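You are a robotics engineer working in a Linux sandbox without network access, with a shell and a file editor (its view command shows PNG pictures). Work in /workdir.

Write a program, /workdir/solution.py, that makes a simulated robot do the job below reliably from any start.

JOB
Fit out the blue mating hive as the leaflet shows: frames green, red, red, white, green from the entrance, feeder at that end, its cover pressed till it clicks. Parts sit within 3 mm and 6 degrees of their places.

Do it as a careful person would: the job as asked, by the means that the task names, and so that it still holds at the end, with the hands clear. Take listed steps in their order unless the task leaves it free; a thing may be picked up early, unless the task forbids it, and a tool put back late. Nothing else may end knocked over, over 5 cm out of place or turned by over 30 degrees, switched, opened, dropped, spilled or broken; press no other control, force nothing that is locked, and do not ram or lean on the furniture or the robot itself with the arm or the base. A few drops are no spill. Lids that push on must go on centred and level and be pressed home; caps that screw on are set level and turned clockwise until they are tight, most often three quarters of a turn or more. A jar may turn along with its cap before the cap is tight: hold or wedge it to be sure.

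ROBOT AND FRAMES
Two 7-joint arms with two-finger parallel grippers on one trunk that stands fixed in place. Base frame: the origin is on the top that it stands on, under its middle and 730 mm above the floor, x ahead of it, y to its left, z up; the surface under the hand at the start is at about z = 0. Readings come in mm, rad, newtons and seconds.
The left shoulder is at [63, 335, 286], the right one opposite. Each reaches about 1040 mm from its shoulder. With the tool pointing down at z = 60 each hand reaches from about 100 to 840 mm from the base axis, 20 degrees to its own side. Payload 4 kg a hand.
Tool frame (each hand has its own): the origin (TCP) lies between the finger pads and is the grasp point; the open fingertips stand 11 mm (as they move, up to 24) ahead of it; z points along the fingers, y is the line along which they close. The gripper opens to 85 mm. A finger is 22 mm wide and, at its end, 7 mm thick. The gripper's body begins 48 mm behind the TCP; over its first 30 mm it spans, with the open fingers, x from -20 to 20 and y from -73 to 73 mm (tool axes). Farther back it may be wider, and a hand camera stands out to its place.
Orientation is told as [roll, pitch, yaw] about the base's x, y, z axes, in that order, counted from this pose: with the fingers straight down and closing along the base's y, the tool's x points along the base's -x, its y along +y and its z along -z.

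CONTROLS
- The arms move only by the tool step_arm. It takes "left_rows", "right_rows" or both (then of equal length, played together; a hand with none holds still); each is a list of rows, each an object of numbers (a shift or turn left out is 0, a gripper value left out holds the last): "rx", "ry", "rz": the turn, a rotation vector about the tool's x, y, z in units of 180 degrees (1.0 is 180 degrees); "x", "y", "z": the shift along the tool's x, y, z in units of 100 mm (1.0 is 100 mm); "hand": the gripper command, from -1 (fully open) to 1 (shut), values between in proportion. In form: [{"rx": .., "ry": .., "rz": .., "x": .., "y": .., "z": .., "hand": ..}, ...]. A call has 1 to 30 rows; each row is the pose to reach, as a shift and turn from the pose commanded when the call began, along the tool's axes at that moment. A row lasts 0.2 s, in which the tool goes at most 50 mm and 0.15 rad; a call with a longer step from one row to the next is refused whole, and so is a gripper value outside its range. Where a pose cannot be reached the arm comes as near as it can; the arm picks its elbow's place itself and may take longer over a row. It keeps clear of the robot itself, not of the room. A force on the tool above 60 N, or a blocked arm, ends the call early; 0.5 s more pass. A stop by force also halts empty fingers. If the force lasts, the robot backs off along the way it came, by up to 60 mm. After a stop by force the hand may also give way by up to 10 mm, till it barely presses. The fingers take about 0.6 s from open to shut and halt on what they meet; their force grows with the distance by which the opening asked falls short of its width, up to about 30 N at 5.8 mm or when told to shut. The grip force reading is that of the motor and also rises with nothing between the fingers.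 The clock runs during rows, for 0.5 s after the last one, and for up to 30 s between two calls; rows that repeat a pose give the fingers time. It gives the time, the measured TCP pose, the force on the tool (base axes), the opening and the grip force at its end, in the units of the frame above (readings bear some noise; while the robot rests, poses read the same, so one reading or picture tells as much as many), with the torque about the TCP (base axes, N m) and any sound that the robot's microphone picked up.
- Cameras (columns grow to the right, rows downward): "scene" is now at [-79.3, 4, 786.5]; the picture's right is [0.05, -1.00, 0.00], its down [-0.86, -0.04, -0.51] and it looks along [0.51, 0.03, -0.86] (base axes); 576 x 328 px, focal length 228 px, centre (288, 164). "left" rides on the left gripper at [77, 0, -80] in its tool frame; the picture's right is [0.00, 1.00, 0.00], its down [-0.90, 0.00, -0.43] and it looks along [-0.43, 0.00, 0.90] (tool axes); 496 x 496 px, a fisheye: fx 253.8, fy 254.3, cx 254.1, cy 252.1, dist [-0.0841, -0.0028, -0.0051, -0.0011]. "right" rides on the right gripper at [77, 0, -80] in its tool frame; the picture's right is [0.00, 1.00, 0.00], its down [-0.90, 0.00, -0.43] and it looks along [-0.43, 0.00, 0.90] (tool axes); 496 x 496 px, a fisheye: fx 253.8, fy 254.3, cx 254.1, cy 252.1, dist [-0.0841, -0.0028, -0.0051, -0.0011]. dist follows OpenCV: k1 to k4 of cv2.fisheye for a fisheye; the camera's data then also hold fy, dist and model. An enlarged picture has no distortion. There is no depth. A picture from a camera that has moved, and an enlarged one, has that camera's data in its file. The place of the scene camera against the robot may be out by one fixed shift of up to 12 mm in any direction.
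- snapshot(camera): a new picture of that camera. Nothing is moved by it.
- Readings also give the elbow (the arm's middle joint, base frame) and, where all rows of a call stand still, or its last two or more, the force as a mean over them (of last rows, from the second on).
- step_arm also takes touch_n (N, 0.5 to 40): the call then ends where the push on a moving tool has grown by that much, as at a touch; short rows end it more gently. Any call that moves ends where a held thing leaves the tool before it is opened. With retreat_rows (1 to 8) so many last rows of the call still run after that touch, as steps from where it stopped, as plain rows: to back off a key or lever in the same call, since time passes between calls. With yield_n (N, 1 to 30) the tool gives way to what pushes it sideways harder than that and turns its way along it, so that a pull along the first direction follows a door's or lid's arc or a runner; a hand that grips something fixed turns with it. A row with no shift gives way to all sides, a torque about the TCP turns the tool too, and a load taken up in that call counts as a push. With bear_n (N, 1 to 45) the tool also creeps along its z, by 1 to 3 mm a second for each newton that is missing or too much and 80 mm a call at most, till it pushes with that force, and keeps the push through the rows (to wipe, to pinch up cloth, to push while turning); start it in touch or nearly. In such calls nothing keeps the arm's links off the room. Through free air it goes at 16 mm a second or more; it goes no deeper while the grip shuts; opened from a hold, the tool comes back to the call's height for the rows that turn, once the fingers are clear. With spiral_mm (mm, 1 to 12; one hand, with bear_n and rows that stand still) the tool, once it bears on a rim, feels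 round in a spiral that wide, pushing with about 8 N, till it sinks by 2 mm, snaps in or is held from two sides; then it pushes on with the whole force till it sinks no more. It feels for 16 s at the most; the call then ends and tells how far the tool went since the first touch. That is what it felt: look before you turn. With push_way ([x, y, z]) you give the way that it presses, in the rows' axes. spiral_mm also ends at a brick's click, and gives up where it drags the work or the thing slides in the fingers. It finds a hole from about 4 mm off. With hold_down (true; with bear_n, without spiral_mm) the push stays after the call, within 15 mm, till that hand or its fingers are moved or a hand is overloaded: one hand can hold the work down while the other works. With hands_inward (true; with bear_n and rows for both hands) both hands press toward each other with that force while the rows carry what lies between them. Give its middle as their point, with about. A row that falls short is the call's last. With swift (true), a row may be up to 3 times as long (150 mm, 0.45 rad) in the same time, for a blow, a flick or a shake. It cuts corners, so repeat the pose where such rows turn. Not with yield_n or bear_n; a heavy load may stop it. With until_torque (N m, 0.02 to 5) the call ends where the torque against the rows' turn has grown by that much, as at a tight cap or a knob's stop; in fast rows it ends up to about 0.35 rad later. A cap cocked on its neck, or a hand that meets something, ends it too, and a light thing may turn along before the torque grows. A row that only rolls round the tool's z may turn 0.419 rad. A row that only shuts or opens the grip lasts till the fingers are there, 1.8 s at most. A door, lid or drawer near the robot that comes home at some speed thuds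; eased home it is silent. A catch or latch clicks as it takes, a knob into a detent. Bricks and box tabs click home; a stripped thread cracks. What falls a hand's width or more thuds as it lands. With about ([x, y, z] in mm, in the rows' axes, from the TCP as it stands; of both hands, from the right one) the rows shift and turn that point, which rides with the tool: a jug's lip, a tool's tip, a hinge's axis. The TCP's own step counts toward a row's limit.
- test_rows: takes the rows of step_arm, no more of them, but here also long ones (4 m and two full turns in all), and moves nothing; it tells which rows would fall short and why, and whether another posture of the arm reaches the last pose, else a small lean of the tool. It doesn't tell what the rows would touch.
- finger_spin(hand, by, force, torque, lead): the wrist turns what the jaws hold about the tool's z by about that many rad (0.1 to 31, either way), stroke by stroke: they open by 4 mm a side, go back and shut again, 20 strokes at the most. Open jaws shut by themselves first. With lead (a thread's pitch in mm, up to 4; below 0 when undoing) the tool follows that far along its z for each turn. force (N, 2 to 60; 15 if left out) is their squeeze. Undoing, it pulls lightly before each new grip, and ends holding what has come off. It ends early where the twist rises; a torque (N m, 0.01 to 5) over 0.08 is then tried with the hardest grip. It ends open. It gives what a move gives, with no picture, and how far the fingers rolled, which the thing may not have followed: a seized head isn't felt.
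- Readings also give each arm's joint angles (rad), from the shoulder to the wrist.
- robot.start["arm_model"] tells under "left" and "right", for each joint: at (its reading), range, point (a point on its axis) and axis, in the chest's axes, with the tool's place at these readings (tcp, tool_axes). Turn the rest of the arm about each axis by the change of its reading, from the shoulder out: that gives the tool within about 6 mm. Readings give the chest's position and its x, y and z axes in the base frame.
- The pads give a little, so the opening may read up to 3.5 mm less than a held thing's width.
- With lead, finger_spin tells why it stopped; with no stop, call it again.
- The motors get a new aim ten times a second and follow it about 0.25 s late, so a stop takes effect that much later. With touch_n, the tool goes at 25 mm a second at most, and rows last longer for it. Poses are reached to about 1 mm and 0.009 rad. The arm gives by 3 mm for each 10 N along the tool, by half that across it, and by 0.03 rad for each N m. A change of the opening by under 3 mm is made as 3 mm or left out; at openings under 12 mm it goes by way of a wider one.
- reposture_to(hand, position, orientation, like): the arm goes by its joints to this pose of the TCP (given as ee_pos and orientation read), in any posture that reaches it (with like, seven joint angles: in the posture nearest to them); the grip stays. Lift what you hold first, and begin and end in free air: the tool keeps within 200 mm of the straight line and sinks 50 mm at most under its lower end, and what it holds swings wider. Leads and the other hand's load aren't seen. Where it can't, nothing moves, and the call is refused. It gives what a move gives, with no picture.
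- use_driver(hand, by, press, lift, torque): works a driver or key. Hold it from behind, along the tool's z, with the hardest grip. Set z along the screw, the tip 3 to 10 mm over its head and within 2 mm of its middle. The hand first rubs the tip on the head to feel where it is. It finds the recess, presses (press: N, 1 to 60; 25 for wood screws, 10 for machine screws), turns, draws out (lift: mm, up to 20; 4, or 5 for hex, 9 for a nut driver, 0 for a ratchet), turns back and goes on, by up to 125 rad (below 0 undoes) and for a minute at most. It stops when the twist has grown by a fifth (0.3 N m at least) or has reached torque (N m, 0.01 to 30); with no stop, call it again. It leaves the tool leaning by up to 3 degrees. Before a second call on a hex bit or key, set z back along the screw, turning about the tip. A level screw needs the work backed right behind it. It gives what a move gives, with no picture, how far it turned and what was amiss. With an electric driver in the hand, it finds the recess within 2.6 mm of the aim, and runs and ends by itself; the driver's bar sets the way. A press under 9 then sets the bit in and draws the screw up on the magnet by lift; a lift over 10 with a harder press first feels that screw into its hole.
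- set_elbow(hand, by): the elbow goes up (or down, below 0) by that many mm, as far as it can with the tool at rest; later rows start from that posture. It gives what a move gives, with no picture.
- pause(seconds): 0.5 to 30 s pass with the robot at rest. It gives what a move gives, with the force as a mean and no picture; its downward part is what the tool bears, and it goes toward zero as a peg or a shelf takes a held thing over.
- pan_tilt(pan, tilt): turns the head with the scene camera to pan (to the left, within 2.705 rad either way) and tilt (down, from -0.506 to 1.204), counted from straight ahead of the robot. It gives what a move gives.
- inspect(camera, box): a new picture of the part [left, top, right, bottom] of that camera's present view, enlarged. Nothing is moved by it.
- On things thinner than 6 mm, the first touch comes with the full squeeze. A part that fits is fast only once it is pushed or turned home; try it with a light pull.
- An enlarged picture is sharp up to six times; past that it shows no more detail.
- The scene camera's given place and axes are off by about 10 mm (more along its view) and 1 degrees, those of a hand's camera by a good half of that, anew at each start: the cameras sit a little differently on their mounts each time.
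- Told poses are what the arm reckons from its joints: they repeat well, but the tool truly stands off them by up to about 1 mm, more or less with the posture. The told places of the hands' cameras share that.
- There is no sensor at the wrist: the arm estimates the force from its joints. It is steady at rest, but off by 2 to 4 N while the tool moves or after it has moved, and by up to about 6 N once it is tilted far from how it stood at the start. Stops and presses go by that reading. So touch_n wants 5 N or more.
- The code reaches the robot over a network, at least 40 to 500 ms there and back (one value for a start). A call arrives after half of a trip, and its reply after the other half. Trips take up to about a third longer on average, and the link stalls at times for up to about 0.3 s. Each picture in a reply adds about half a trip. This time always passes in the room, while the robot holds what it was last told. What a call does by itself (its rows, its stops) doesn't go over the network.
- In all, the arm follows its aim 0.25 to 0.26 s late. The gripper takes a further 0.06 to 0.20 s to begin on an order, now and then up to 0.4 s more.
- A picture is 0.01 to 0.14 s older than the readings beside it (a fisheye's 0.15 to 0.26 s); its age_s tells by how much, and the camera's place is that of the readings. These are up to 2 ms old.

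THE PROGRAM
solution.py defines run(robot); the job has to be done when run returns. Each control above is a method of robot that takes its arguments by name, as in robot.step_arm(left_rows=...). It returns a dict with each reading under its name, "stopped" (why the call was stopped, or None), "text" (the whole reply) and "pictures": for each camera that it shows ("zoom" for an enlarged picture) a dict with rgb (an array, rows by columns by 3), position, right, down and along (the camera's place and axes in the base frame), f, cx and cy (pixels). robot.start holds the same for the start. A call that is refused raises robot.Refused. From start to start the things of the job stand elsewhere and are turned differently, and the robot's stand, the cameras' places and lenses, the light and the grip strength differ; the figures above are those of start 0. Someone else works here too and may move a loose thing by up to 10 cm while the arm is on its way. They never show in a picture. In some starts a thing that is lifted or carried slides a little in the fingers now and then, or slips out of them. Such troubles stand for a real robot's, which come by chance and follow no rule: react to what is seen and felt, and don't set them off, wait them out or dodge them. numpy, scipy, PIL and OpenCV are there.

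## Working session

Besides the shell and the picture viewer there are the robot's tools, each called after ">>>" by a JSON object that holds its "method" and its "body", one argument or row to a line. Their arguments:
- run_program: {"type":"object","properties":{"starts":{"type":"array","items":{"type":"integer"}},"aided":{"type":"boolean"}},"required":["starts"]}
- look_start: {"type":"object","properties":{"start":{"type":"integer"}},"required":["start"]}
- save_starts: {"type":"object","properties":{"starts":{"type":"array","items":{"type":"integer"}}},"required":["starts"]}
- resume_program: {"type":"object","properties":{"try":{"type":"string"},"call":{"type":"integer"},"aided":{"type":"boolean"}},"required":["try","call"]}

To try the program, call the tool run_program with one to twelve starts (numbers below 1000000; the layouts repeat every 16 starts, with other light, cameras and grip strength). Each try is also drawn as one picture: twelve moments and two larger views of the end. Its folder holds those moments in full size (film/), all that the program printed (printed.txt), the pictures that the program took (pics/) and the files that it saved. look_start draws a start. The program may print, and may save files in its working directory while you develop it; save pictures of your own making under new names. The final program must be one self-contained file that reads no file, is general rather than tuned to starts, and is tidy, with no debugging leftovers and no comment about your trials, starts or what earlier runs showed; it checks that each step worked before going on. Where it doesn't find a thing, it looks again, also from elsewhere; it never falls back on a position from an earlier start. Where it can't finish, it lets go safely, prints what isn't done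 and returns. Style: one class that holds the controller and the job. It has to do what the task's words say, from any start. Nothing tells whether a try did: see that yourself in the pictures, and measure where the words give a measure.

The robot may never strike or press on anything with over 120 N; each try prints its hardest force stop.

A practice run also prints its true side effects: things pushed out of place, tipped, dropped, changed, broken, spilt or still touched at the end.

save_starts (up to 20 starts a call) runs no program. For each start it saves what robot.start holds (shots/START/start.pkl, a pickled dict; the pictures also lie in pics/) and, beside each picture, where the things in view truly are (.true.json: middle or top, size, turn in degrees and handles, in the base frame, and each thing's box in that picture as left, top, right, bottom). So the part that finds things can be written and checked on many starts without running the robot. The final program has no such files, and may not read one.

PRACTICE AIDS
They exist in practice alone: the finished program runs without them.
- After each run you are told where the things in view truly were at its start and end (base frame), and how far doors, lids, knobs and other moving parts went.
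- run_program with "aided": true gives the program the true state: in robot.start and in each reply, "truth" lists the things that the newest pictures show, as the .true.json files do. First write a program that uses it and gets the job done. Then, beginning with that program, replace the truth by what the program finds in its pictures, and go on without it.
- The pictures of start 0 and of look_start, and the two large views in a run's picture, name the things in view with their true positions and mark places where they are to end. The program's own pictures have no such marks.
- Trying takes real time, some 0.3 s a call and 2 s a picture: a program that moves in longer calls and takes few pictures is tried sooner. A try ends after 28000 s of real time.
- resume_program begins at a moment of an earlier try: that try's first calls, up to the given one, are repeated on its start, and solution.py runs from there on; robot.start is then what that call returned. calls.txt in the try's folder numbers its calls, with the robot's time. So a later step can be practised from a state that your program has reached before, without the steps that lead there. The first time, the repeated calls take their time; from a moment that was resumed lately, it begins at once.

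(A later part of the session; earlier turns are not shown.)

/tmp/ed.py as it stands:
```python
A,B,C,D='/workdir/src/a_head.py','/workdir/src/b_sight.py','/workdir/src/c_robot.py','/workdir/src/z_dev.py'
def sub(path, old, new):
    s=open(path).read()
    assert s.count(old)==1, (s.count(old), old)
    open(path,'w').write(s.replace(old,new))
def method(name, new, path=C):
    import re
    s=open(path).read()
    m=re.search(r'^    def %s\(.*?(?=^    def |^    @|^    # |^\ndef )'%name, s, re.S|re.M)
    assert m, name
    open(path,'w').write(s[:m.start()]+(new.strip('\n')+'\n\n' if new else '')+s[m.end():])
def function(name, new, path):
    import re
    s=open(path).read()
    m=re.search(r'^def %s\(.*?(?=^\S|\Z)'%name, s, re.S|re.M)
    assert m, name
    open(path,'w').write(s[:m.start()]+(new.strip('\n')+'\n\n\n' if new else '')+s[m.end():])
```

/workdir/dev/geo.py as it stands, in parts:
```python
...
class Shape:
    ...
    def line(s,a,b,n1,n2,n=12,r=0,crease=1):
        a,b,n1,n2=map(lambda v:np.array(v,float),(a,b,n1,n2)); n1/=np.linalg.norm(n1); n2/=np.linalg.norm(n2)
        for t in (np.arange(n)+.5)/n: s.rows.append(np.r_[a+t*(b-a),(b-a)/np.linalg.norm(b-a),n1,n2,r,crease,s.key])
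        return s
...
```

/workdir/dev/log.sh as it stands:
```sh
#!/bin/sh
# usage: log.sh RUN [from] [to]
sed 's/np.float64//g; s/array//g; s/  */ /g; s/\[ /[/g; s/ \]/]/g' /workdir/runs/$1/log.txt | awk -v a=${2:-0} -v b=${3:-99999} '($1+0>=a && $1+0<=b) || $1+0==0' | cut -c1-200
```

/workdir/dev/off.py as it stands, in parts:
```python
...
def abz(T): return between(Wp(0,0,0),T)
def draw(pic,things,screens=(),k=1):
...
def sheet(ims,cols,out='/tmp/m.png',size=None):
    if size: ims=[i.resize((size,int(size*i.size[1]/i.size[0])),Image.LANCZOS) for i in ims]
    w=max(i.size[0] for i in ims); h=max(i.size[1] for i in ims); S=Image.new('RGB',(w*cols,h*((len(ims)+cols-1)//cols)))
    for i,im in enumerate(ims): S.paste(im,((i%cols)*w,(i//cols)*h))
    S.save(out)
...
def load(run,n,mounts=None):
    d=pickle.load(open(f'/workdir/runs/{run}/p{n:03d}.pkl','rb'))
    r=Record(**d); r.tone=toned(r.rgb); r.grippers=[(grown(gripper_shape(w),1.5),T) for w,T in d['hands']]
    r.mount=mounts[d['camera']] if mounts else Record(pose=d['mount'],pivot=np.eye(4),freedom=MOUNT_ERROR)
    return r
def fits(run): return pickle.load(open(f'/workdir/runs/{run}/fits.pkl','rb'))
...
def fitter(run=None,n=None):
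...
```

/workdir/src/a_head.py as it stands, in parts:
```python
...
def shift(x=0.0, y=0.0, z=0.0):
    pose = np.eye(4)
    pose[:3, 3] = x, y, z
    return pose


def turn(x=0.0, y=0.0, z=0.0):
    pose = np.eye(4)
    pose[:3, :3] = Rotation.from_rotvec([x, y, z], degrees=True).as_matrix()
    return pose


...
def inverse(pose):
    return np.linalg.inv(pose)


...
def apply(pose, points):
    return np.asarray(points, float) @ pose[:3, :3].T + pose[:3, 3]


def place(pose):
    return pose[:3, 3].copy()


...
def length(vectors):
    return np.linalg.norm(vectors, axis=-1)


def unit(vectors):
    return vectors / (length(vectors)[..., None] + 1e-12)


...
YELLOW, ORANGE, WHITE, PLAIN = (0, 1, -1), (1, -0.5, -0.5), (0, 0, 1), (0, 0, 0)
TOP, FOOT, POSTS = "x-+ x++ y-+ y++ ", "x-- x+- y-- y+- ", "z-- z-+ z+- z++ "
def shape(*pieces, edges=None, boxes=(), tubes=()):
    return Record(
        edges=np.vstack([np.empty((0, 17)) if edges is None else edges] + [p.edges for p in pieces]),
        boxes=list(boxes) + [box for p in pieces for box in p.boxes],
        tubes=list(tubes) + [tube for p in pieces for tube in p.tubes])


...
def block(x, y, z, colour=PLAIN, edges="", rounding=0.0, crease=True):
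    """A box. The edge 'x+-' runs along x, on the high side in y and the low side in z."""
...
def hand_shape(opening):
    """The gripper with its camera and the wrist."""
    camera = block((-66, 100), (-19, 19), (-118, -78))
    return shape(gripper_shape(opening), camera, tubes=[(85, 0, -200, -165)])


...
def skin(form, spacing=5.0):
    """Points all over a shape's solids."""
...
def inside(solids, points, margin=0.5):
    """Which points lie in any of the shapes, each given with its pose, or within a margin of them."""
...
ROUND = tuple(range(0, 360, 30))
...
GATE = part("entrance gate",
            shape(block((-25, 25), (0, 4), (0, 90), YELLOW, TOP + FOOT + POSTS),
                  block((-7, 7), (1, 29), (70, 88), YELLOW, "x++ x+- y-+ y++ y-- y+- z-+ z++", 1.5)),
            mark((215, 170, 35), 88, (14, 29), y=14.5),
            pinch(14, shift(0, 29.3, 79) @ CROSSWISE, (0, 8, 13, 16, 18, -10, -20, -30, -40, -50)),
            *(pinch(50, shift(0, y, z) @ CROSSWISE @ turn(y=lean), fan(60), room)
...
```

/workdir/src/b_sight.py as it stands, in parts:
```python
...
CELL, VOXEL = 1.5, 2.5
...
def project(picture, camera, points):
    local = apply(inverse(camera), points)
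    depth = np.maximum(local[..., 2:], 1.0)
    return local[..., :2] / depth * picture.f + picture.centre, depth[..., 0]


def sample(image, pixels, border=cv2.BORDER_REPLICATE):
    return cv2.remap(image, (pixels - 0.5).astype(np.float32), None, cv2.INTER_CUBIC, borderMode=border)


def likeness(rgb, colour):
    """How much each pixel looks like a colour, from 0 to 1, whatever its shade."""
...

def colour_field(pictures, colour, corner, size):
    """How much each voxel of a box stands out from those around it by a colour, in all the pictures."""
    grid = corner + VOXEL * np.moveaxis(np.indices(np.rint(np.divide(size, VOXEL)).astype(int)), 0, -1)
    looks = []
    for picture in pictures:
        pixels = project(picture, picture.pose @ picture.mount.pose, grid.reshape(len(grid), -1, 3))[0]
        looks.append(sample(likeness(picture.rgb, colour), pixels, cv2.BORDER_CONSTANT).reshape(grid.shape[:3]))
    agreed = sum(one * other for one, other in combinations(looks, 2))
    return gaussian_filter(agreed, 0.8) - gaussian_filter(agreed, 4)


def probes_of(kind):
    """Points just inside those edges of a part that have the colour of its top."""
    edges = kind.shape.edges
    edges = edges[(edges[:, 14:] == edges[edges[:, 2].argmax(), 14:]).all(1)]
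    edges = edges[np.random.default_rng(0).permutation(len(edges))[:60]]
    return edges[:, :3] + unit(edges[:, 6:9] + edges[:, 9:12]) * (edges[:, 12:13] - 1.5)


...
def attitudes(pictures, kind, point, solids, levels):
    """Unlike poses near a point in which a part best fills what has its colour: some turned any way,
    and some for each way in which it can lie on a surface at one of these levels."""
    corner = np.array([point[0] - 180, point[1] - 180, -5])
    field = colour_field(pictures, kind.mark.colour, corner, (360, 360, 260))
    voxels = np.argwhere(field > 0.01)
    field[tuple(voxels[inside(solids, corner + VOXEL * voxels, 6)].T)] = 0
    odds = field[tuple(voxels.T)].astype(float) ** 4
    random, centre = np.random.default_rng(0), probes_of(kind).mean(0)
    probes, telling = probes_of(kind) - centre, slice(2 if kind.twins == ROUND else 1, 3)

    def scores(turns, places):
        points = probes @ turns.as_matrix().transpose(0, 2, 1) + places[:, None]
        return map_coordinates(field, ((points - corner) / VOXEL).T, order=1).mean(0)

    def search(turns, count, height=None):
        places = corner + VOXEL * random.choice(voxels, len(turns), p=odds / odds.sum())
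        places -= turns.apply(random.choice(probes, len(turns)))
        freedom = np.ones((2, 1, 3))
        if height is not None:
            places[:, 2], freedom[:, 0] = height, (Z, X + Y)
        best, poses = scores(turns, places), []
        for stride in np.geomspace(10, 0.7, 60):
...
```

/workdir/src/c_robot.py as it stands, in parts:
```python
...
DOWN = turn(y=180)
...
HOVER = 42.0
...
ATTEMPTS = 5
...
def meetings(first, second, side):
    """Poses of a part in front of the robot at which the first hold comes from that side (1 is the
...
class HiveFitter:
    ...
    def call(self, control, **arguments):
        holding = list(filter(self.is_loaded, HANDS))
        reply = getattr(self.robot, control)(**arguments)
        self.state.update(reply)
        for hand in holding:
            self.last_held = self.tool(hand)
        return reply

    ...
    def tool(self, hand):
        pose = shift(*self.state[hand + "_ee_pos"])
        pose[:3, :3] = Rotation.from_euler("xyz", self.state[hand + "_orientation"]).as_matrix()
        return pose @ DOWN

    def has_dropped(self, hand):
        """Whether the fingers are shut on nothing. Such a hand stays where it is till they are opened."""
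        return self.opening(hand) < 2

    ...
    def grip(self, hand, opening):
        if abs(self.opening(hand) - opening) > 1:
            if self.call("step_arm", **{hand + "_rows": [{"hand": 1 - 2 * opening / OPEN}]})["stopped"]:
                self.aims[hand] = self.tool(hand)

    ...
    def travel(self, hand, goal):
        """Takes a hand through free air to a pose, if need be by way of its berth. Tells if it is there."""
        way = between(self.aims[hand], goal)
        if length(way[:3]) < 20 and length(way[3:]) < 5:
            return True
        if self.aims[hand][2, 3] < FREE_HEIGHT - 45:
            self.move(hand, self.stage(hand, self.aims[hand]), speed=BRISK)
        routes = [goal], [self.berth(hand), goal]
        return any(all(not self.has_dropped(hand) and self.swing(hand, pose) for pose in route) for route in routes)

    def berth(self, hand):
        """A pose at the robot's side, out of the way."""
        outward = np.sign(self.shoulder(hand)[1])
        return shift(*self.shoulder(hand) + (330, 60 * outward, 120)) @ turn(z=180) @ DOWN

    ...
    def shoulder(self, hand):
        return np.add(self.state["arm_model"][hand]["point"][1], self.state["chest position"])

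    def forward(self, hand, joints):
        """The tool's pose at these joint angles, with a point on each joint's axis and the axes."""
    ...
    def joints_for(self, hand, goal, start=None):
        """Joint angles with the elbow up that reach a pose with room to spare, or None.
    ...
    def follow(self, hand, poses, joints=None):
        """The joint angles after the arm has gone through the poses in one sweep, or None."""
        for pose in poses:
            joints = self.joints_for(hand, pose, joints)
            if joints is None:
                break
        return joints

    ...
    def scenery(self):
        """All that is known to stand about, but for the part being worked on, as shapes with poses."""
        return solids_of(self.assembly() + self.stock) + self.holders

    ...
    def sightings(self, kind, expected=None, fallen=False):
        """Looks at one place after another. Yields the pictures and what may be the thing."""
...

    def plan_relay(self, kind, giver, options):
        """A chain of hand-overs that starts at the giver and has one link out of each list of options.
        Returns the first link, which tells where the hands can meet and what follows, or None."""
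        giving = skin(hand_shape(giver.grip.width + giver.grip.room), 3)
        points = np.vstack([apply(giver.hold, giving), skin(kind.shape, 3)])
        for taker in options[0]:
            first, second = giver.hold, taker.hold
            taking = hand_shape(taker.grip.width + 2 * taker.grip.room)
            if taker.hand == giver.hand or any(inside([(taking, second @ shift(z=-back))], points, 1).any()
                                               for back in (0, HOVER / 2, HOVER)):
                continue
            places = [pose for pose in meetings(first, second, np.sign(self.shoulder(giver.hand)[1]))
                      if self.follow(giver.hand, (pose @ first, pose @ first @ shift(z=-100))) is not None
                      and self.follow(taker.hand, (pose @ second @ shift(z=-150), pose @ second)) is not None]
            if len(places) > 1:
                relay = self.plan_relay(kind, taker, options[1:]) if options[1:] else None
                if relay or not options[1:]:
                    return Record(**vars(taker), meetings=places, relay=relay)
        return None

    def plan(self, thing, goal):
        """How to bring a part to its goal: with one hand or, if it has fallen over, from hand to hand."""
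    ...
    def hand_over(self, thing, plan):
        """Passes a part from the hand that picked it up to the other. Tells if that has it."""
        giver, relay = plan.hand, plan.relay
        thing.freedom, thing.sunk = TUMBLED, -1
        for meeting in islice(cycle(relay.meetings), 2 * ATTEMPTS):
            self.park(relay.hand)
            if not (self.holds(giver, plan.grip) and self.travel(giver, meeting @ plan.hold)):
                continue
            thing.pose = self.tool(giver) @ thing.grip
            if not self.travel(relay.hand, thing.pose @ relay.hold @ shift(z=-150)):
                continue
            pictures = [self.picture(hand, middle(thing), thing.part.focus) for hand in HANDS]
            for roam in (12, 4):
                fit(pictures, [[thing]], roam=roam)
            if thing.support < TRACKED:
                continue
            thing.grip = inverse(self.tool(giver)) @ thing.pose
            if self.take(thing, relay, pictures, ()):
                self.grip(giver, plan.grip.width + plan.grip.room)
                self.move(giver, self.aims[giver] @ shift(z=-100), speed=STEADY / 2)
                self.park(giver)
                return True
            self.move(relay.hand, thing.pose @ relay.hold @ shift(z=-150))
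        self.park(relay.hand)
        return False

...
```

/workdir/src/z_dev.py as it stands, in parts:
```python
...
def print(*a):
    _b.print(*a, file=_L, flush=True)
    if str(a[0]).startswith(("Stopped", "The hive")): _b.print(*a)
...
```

```bash
cd /workdir; cat > /tmp/t.py <<'EOF'
exec(open('/workdir/dev/off.py').read())
ims=[]
def rect(p,T,y):
    x,z=np.meshgrid(np.arange(-30,30,.125),np.arange(30,-5,-.125))
    P=apply(T,np.dstack([x,0*x+y,z])); u=project(p,p.pose@p.mount.pose,P)[0]
    im=Image.fromarray(sample(p.rgb,u)); D=ImageDraw.Draw(im)
    for v in range(-30,30,5): D.line([(v+30)*8,0,(v+30)*8,8],fill=(255,0,0))
    for v in range(-5,30,5): D.line([0,(30-v)*8,8,(30-v)*8],fill=(255,0,0))
    return im
for run in ('018_start28','018_start31','018_start30'):
    F=[f for f in fits(run) if f['roam']==3 and len(f['pics'])>4 and f['after'][0][0]['name']=='entrance gate']
    f=F[0]; T=f['after'][0][0]['pose']
    for n in (f['pics'][-1],f['pics'][-2]):
        p=load(run,n); eye=apply(inverse(T),place(p.pose@p.mount.pose)); ims.append(rect(p,T,4 if eye[1]>0 else 0)); print(run,n,eye)
sheet(ims,2)
EOF
python3 /tmp/t.py
```

```text
018_start28 72 [  3.03 -81.25 187.56]
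018_start28 67 [-223.66 -415.74   71.23]
018_start31 73 [-150.03   69.     77.34]
018_start31 68 [-440.25  141.1   112.36]
018_start30 110 [-76.49 149.48  78.84]
018_start30 105 [-252.86  400.95  145.09]
```

View /tmp/m.png

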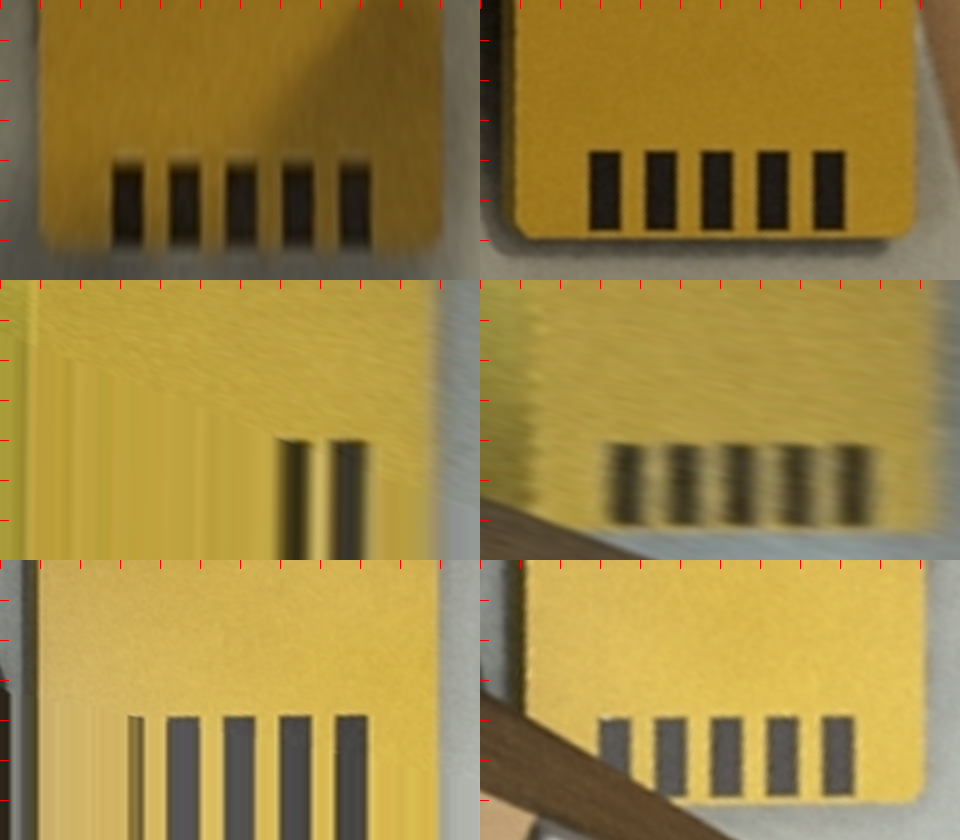

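```bash
cd /workdir; cat > /tmp/e6.py <<'EOF'
exec(open('/tmp/ed.py').read())
sub(A,'''            shape(block((-25, 25), (0, 4), (0, 90), YELLOW, TOP + FOOT + POSTS),
''','''            shape(block((-25, 25), (0, 4), (0, 90), YELLOW, TOP + FOOT + POSTS),
                  block((-16, 16), (-0.1, 4.1), (1, 11), PLAIN, "x-+ x++ " + POSTS),
''')
method('swing','''
    def swing(self, hand, goal, legs):
        """Moves an arm by its joints, in so many legs, to a pose in its natural posture. Tells if it is there."""
        end = self.joints_for(hand, goal)
        if end is None:
            return False
        stops = np.linspace(self.state[hand + "_joint angles"], end, legs + 1)[1:]
        poses = [self.forward(hand, joints)[0] for joints in stops[:-1]] + [goal]
        if min(pose[2, 3] for pose in poses) < min(self.aims[hand][2, 3], goal[2, 3]) - 45:
            return False
        for pose, joints in zip(poses, stops):
            angles = Rotation.from_matrix((pose @ DOWN)[:3, :3]).as_euler("xyz")
            try:
                stopped = self.has_dropped(hand) or self.call(
                    "reposture_to", hand=hand, position=place(pose).tolist(), orientation=angles.tolist(),
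                    like=joints.tolist())["stopped"]
            except self.robot.Refused:
                return False
            self.aims[hand] = self.tool(hand) if stopped else pose
            if stopped:
                return False
        return True
''')
sub(C,'''        routes = [goal], [self.berth(hand), goal]
        return any(all(not self.has_dropped(hand) and self.swing(hand, pose) for pose in route) for route in routes)
''','''        return any(all(self.swing(hand, pose, 1) or self.swing(hand, pose, 6) for pose in route)
                   for route in ([goal], [self.berth(hand), goal]))
''')
method('plan_relay','''
    def plan_relay(self, kind, giver, options):
        """A chain of hand-overs that starts at the giver and has one link out of each list of options.
        Returns the first link, which tells where the hands can meet and what follows, or None."""
        first, form = giver.hold, skin(kind.shape, 3)
        giving = apply(first, np.vstack([skin(hand_shape(giver.grip.width + room), 3) for room in (0, giver.grip.room)]))
        for taker in (option for option in options[0] if option.hand != giver.hand):
            second, shut = taker.hold, hand_shape(taker.grip.width)
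            wide = hand_shape(taker.grip.width + 2 * taker.grip.room)
            coming = [(wide, second @ shift(z=-back)) for back in (0, HOVER / 2, HOVER)]
            if inside(coming, form, 1).any() or inside([(shut, second)] + coming, giving, 1).any():
                continue
            places = [pose for pose in meetings(first, second, np.sign(self.shoulder(giver.hand)[1]))
                      if self.follow(giver.hand, (pose @ first, pose @ first @ shift(z=-100))) is not None
                      and self.follow(taker.hand, (pose @ second @ shift(z=-150), pose @ second)) is not None]
            if len(places) > 1:
                relay = self.plan_relay(kind, taker, options[1:]) if options[1:] else None
                if relay or not options[1:]:
                    return Record(**vars(taker), meetings=places, relay=relay)
        return None
''')
sub(C,'islice(cycle(relay.meetings), 2 * ATTEMPTS)','islice(cycle(relay.meetings), ATTEMPTS)')
EOF
python3 /tmp/e6.py; python3 - <<'EOF'
exec(open('/tmp/ed.py').read())
P='/workdir/dev/t.py'
s=open(P).read(); s=s[:s.index("run='016")]+'''
for run,ns in (('018_start25',(61,63)),('018_start26',(60,62,64)),('018_start26',(79,81,83)),('018_start30',(72,74,76))):
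    print(run,ns); refind(run,ws(run)[1],ns,GATE)
'''
open(P,'w').write(s)
EOF
dev/log.sh 018_start26 190 470 | cut -c1-170; dev/log.sh 018_start30 210 380 | cut -c1-170; python3 dev/t.py
```

```text
 193.4 DROP at [326.12 96.27 78.73]
 196.9 insert #53 False [295.16 138.86 67.13 -0.02 0.01 0.11]
 196.9 MOVE SHORT right [-0. -0. 0. -0. 0. 0.] [0.136, 0.965, 0.021, 0.77, -0.199, 1.187, 0.714] [0.3, -0.7, 1.1]
 228.3 views right [326.19 110.81 70.] [60, 62, 64] 
 228.3 sighting entrance gate right [60, 62, 64] at [326.19 110.81] [((0.68), 138), ((0.65), 91), ((0.64), 89)] [373.45 45.55 11.25 41.72 -99.2 -96.25]
 278.6 views right [307.92 104.44 25.09] [66, 68, 70] 
 278.6 FOUND entrance gate #70 [60, 62, 64, 66, 68, 70] fallen sup 0.68 ev 298 [373.33 45.36 11.47 44.2 -99.13 -97.71] cpu 23
 278.6 plan right RELAY pinch [4, 0] tool yaw 93 slant 14.4 up [373.33 45.36 83.47] over [30.83 68.33 170.03 -0.01 -0.02 -0.45] cpu 4
 298.0 take #75 False 0.46 [373.33 45.36 11.47 44.2 -99.13 -97.71] 64.5 0.1
 329.2 views right [307.34 103.79 70.] [79, 81, 83] 
 329.2 sighting entrance gate right [79, 81, 83] at [307.34 103.79] [((0.62), 73), ((0.54), 36), ((0.52), 6)] [307.78 105.37 31.93 -79.37 92.27 -114.42]
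 368.8 views right [369.93 43.6 15.31] [85, 87, 89] 
 368.8 FOUND entrance gate #89 [79, 81, 83, 85, 87, 89] fallen sup 0.69 ev 293 [373.57 45.47 11.25 43.55 -98.4 -97.93] cpu 19
 368.8 plan left pinch [0] tool yaw 95 slant 49.9 up [328.61 47.42 168.98] over [30.83 68.33 168.98 -0.01 -0.02 -0.45] cpu 0
 398.4 take #100 False 0.69 [373.29 45.9 11.54 44.37 -98.62 -98.03] 28.0 0.1
 430.4 views right [307.16 104.04 70.] [104, 106, 108] 
 430.4 sighting entrance gate right [104, 106, 108] at [307.16 104.04] [((0.62), 88), ((0.59), 57)] [374.3 43.44 13.91 38.76 -94.75 -97.18]
Stopped, as harness done. Not fitted: red frame, red frame, white frame, green frame, crown board, queen cage, feeder, bee guard, feeder cover, roof.
cpu 352.361210755 calls 377
 212.0 DROP at [289.19 93.38 80.13]
 215.9 insert #66 False [258.75 133.23 66.57 0. 0.07 0.09]
 215.9 MOVE SHORT right [0. 0. 0. -0. 0. 0.] [0.178, 0.89, 0.01, 0.925, -0.185, 1.1, 0.679] [-0.4, 0.5, -1.6]
 242.9 views right [289.06 107.92 70.] [73, 75, 77] 
 242.9 sighting entrance gate right [73, 75, 77] at [289.06 107.92] [((0.56), 6)] [221.18 -15.27 -1.44 0.01 -0. 79.21]
 284.6 views right [206.94 -12.57 86.56] [79, 81, 83] 
 312.6 views right [205.85 -39.97 70.] [85, 87, 89] 
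 312.6 sighting entrance gate right [85, 87, 89] at [205.85 -39.97] [((0.72), 91), ((0.53), 9), ((0.51), 5)] [396.75 52.13 9.86 59.52 -89.64 -87.14]
 355.2 views right [316.34 89.5 19.4] [91, 93, 95] 
 377.9 views right [381.57 115.95 70.] [97, 99] MISSING
 377.9 sighting entrance gate right [97, 99] at [381.57 115.95] [((0.89), 196), ((0.88), 193)] [313.1 88.44 10.23 80.52 51.61 52.43]
Stopped, as harness done. Not fitted: red frame, red frame, white frame, green frame, crown board, queen cage, feeder, bee guard, feeder cover, roof.
cpu 184.59412293600002 calls 389
018_start25 (61, 63)
0.68 114.0 [365.26 168.46  23.18] [0.01 0.98 0.2 ] tint 0.62
0.68 112.0 [365.26 168.46  23.19] [0.01 0.98 0.2 ] tint 0.63
0.68 110.0 [365.26 168.45  23.2 ] [0.01 0.98 0.2 ] tint 0.63
0.68 110.0 [365.27 168.44  23.2 ] [0.01 0.98 0.2 ] tint 0.63
11.622157096862793
018_start26 (60, 62, 64)
0.66 120.0 [341.26  77.    23.15] [ 0.47 -0.88  0.02] tint 0.63
0.62 89.0 [341.44  76.77  23.37] [-0.47 -0.88 -0.02] tint 0.63
0.68 46.0 [283.84 -46.12  61.11] [ 0. -0.  1.] tint 0.26
0.53 25.0 [335.15  70.52  24.77] [-0.71 -0.7   0.  ] tint 0.67
15.448963642120361
018_start26 (79, 81, 83)
0.53 27.0 [345.49  82.16  23.22] [ 0.69 -0.72 -0.02] tint 0.71
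0.52 6.0 [270.23 -47.5   68.05] [ 0. -0.  1.] tint 0.40
15.924422979354858
018_start30 (72, 74, 76)Traceback (most recent call last):
  File "/workdir/dev/t.py", line 11, in <module>
    print(run,ns); refind(run,ws(run)[1],ns,GATE)
                   ~~~~~~^^^^^^^^^^^^^^^^^^^^^^^^
  File "/workdir/dev/t.py", line 3, in refind
    s=fitter(run,w); ps=[load(run,n) for n in ns]
                         ~~~~^^^^^^^
  File "<string>", line 26, in load
FileNotFoundError: [Errno 2] No such file or directory: '/workdir/runs/018_start30/p072.pkl'
```

```bash
cd /workdir; cat > /tmp/t.py <<'EOF'
exec(open('/workdir/dev/off.py').read())
ims=[]
for run,ns,w in (('018_start26',(60,62,64),205),('018_start30',(73,75,77),105),('018_start25',(61,63,65),67)):
    s=fitter(run,w); print(abz(s.thing.pose@shift(0,2,45)),s.thing.pose[2,:3])
    for n in ns:
        p=load(run,n); im=draw(p,[s.thing],s.scenery()); u=project(p,p.pose@p.mount.pose,apply(s.thing.pose,(0,2,45)))[0]
        ims.append(im.crop((int(u[0]-110),int(u[1]-100),int(u[0]+110),int(u[1]+100))).resize((440,400),Image.BICUBIC))
sheet(ims,3)
EOF
python3 /tmp/t.py
```

```text
[339.61  75.61  13.27  83.87  38.24  37.8 ] [-0.01  1.    0.  ]
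[353.7   69.87  13.41  79.75  51.28  51.59] [ 0.01  1.   -0.01]
[365.09 168.95  22.94  98.93  14.22  12.19] [ 0.    0.99 -0.17]
```

View /tmp/m.png

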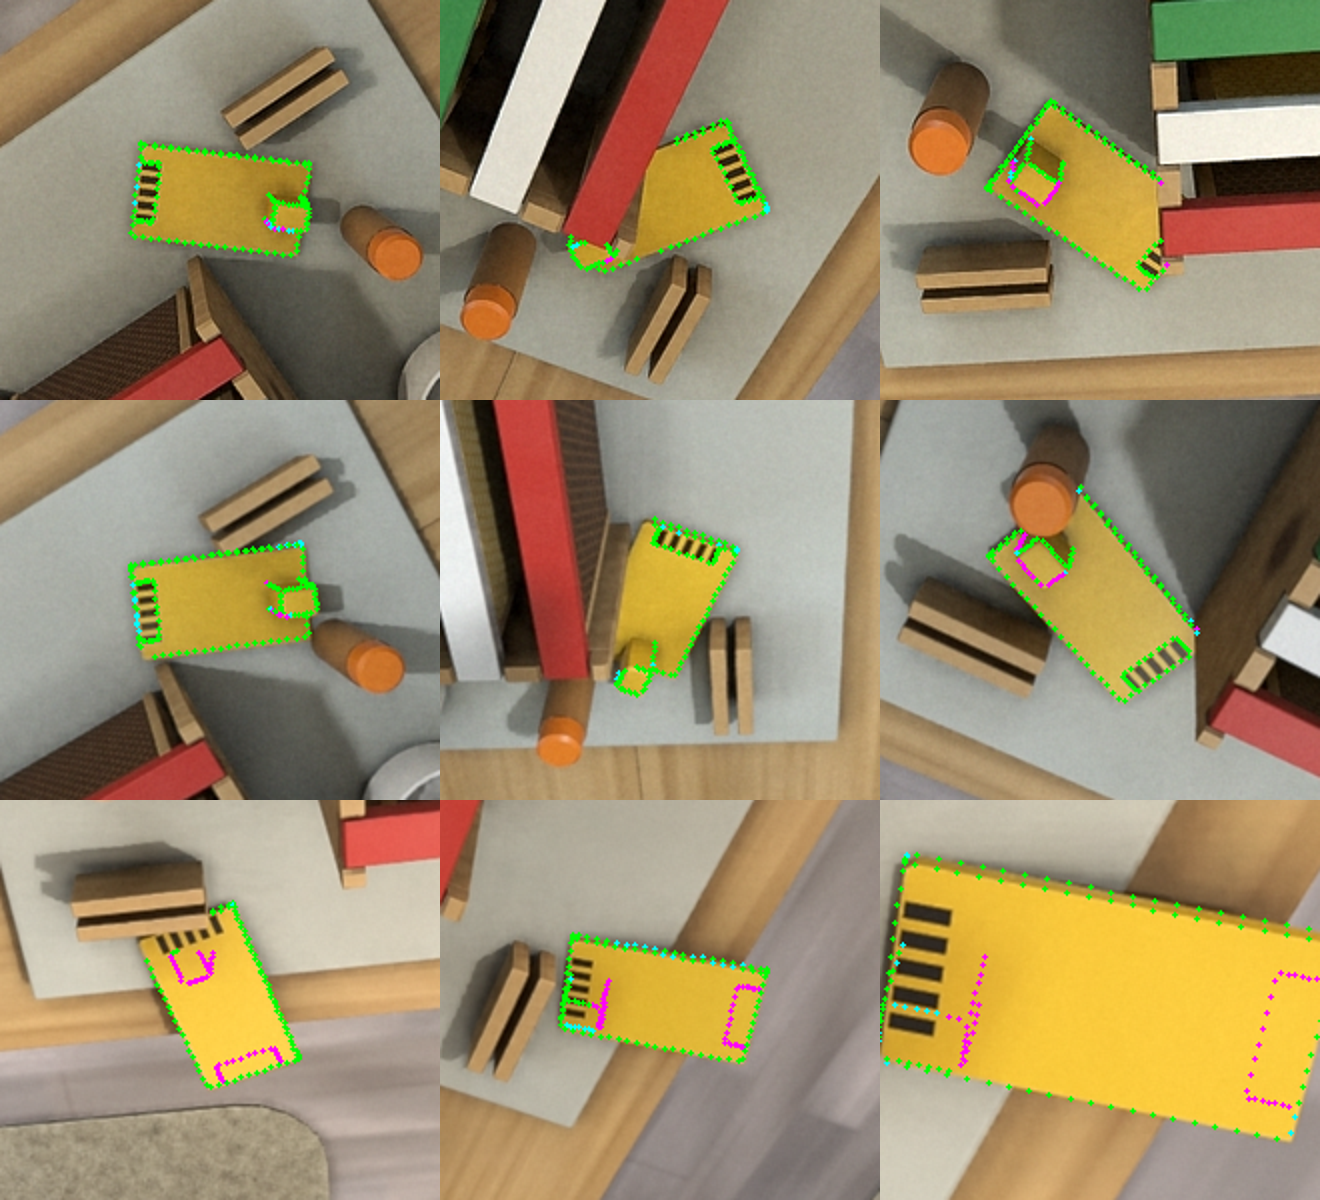

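```bash
cd /workdir; cat > dev/t4.py <<'EOF'
exec(open('/workdir/dev/off.py').read())
import re
cases=[('018_start26',205,(60,62,64)),('018_start26',205,(79,81,83)),('018_start26',205,(104,106,108)),('018_start30',105,(73,75,77)),('018_start30',105,(85,87,89)),('018_start25',169,(61,63))]
skip={('018_start25',67),('018_start26',70),('018_start26',89),('016_start26',131),('016_start27',64)}
for d in sorted(glob.glob('/workdir/runs/01[68]*')):
    r=d.split('/')[-1]; last=None
    for l in open(d+'/log.txt'):
        if ' sighting' in l: last=eval(re.search(r'\[[\d, ]+\]',l).group())
        if 'FOUND' in l and 'fallen' in l:
            n=int(l.split('#')[1].split()[0]); w=pickle.load(open(f'{d}/w{n:03d}.pkl','rb'))
            if (r,n) not in skip and w['thing']['pose'][2,2]<.95: cases.append((r,n,tuple(last)))
for i,(run,w,ns) in enumerate(cases):
    if i%2!=int(sys.argv[1]): continue
    s=fitter(run,w); ps=[load(run,n) for n in ns]; k=s.thing.part; s.views=lambda *a: ps; s.hints=lambda k,e: [ps[0].point]
    def err(t):
        P=np.array([[0,0,0],[0,0,60.]]) if k.twins==ROUND else k.shape.edges[:,:3]
        return min(length(apply(t.pose@turn(z=a),P)-apply(s.thing.pose,P)).max() for a in k.twins)
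    t0=time.time(); th=next(s.sightings(k,None,True),(0,[]))[1]; e=[err(t) for t in th]
    print(run,ns,k.name,'first good',next((j for j,x in enumerate(e) if x<8),None),'good',sum(x<8 for x in e),'of',len(e),[(round(float(t.support),2),int(t.evidence),round(x)) for t,x in list(zip(th,e))[:2]],'%.0fs'%(time.time()-t0),flush=True)
EOF
python3 - <<'EOF'
exec(open('/tmp/ed.py').read())
function('colour_field','''
def colour_field(pictures, colour, corner, size):
    """How well the pictures agree that each voxel of a box has a colour."""
    grid = corner + VOXEL * np.moveaxis(np.indices(np.rint(np.divide(size, VOXEL)).astype(int)), 0, -1)
    looks = []
    for picture in pictures:
        pixels = project(picture, picture.pose @ picture.mount.pose, grid.reshape(len(grid), -1, 3))[0]
        looks.append(sample(likeness(picture.rgb, colour), pixels, cv2.BORDER_CONSTANT).reshape(grid.shape[:3]))
    return gaussian_filter(sum(one * other for one, other in combinations(looks, 2)), 0.7)
''',B)
function('probes_of','''
def probes_of(kind, depth=1.5):
    """Points so deep inside those edges of a part that have the colour of its top."""
    edges = kind.shape.edges
    edges = edges[(edges[:, 14:] == edges[edges[:, 2].argmax(), 14:]).all(1)]
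    edges = edges[np.random.default_rng(0).permutation(len(edges))[:60]]
    return edges[:, :3] + unit(edges[:, 6:9] + edges[:, 9:12]) * (edges[:, 12:13] - depth)
''',B)
sub(B,'''    voxels = np.argwhere(field > 0.01)
    field[tuple(voxels[inside(solids, corner + VOXEL * voxels, 6)].T)] = 0
    odds = field[tuple(voxels.T)].astype(float) ** 4
    random, centre = np.random.default_rng(0), probes_of(kind).mean(0)
    probes, telling = probes_of(kind) - centre, slice(2 if kind.twins == ROUND else 1, 3)

    def scores(turns, places):
        points = probes @ turns.as_matrix().transpose(0, 2, 1) + places[:, None]
        return map_coordinates(field, ((points - corner) / VOXEL).T, order=1).mean(0)
''','''    contrast = field - gaussian_filter(field, 4)
    voxels = np.argwhere(contrast > 0.01)
    voxels = voxels[~inside(solids, corner + VOXEL * voxels, 6)]
    odds = contrast[tuple(voxels.T)].astype(float) ** 4
    random, centre = np.random.default_rng(0), probes_of(kind).mean(0)
    probes, fringe = probes_of(kind, 3) - centre, probes_of(kind, -5) - centre
    telling = slice(2 if kind.twins == ROUND else 1, 3)

    def scores(turns, places):
        points = np.vstack([probes, fringe]) @ turns.as_matrix().transpose(0, 2, 1) + places[:, None]
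        within, around = np.split(map_coordinates(field, ((points - corner) / VOXEL).T, order=1), 2)
        return (within - 0.8 * around).mean(0)
''')
EOF
(python3 dev/t4.py 0 > /tmp/a.txt &); python3 dev/t4.py 1 > /tmp/b.txt; sleep 25; cat /tmp/a.txt /tmp/b.txt | sort
```

```text
016_start24 (273, 275, 277) queen cage first good 0 good 17 of 20 [(0.84, 129, 2), (0.84, 127, 2)] 12s
016_start24 (58, 60, 62) entrance gate first good 0 good 6 of 13 [(0.95, 338, 0), (0.95, 338, 0)] 18s
016_start25 (233, 235, 237) crown board first good 0 good 2 of 7 [(0.91, 511, 1), (0.91, 511, 1)] 23s
016_start25 (84, 86, 88) entrance gate first good 0 good 6 of 16 [(0.87, 399, 1), (0.87, 399, 0)] 20s
016_start26 (152, 154, 156) green frame first good 0 good 2 of 10 [(0.99, 386, 1), (0.99, 386, 1)] 16s
016_start27 (108, 110) entrance gate first good 0 good 4 of 13 [(0.93, 176, 1), (0.92, 174, 1)] 13s
018_start25 (163, 165) entrance gate first good 0 good 7 of 19 [(0.93, 191, 1), (0.93, 191, 1)] 13s
018_start25 (61, 63) entrance gate first good 0 good 3 of 13 [(0.92, 187, 3), (0.92, 186, 3)] 13s
018_start26 (104, 106, 108) entrance gate first good 0 good 1 of 2 [(0.88, 331, 1), (0.66, 141, 103)] 17s
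018_start26 (195, 197, 199) entrance gate first good 0 good 5 of 6 [(0.88, 334, 0), (0.88, 332, 0)] 18s
018_start26 (259, 261, 263) entrance gate first good None good 0 of 7 [(0.83, 27, 151), (0.56, 12, 152)] 15s
018_start26 (60, 62, 64) entrance gate first good 0 good 3 of 11 [(0.9, 348, 2), (0.9, 346, 2)] 18s
018_start26 (79, 81, 83) entrance gate first good 0 good 1 of 6 [(0.88, 332, 1), (0.64, 123, 103)] 17s
018_start28 (191, 193, 195) queen cage first good 0 good 8 of 20 [(0.84, 168, 1), (0.84, 164, 1)] 12s
018_start28 (59, 61) entrance gate first good 0 good 6 of 9 [(0.9, 243, 2), (0.89, 239, 2)] 14s
018_start29 (179, 181, 183) queen cage first good 0 good 6 of 20 [(0.87, 119, 1), (0.87, 117, 1)] 13s
018_start29 (61, 63) entrance gate first good 0 good 4 of 10 [(0.86, 122, 1), (0.84, 116, 1)] 13s
018_start30 (254, 256, 258) entrance gate first good 0 good 12 of 16 [(0.81, 275, 1), (0.81, 275, 1)] 18s
018_start30 (328, 330, 332) queen cage first good 0 good 10 of 17 [(0.82, 111, 4), (0.81, 107, 4)] 14s
018_start30 (73, 75, 77) entrance gate first good 0 good 7 of 10 [(0.89, 337, 1), (0.89, 337, 1)] 18s
018_start30 (85, 87, 89) entrance gate first good None good 0 of 1 [(0.59, 45, 104)] 16s
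018_start30 (97, 99) entrance gate first good 0 good 4 of 5 [(0.86, 210, 2), (0.85, 208, 2)] 13s
018_start31 (104, 106, 108) entrance gate first good 0 good 9 of 12 [(0.89, 394, 1), (0.89, 392, 1)] 18s
018_start31 (60, 62, 64) entrance gate first good 0 good 2 of 12 [(0.89, 360, 1), (0.89, 360, 1)] 18s
```

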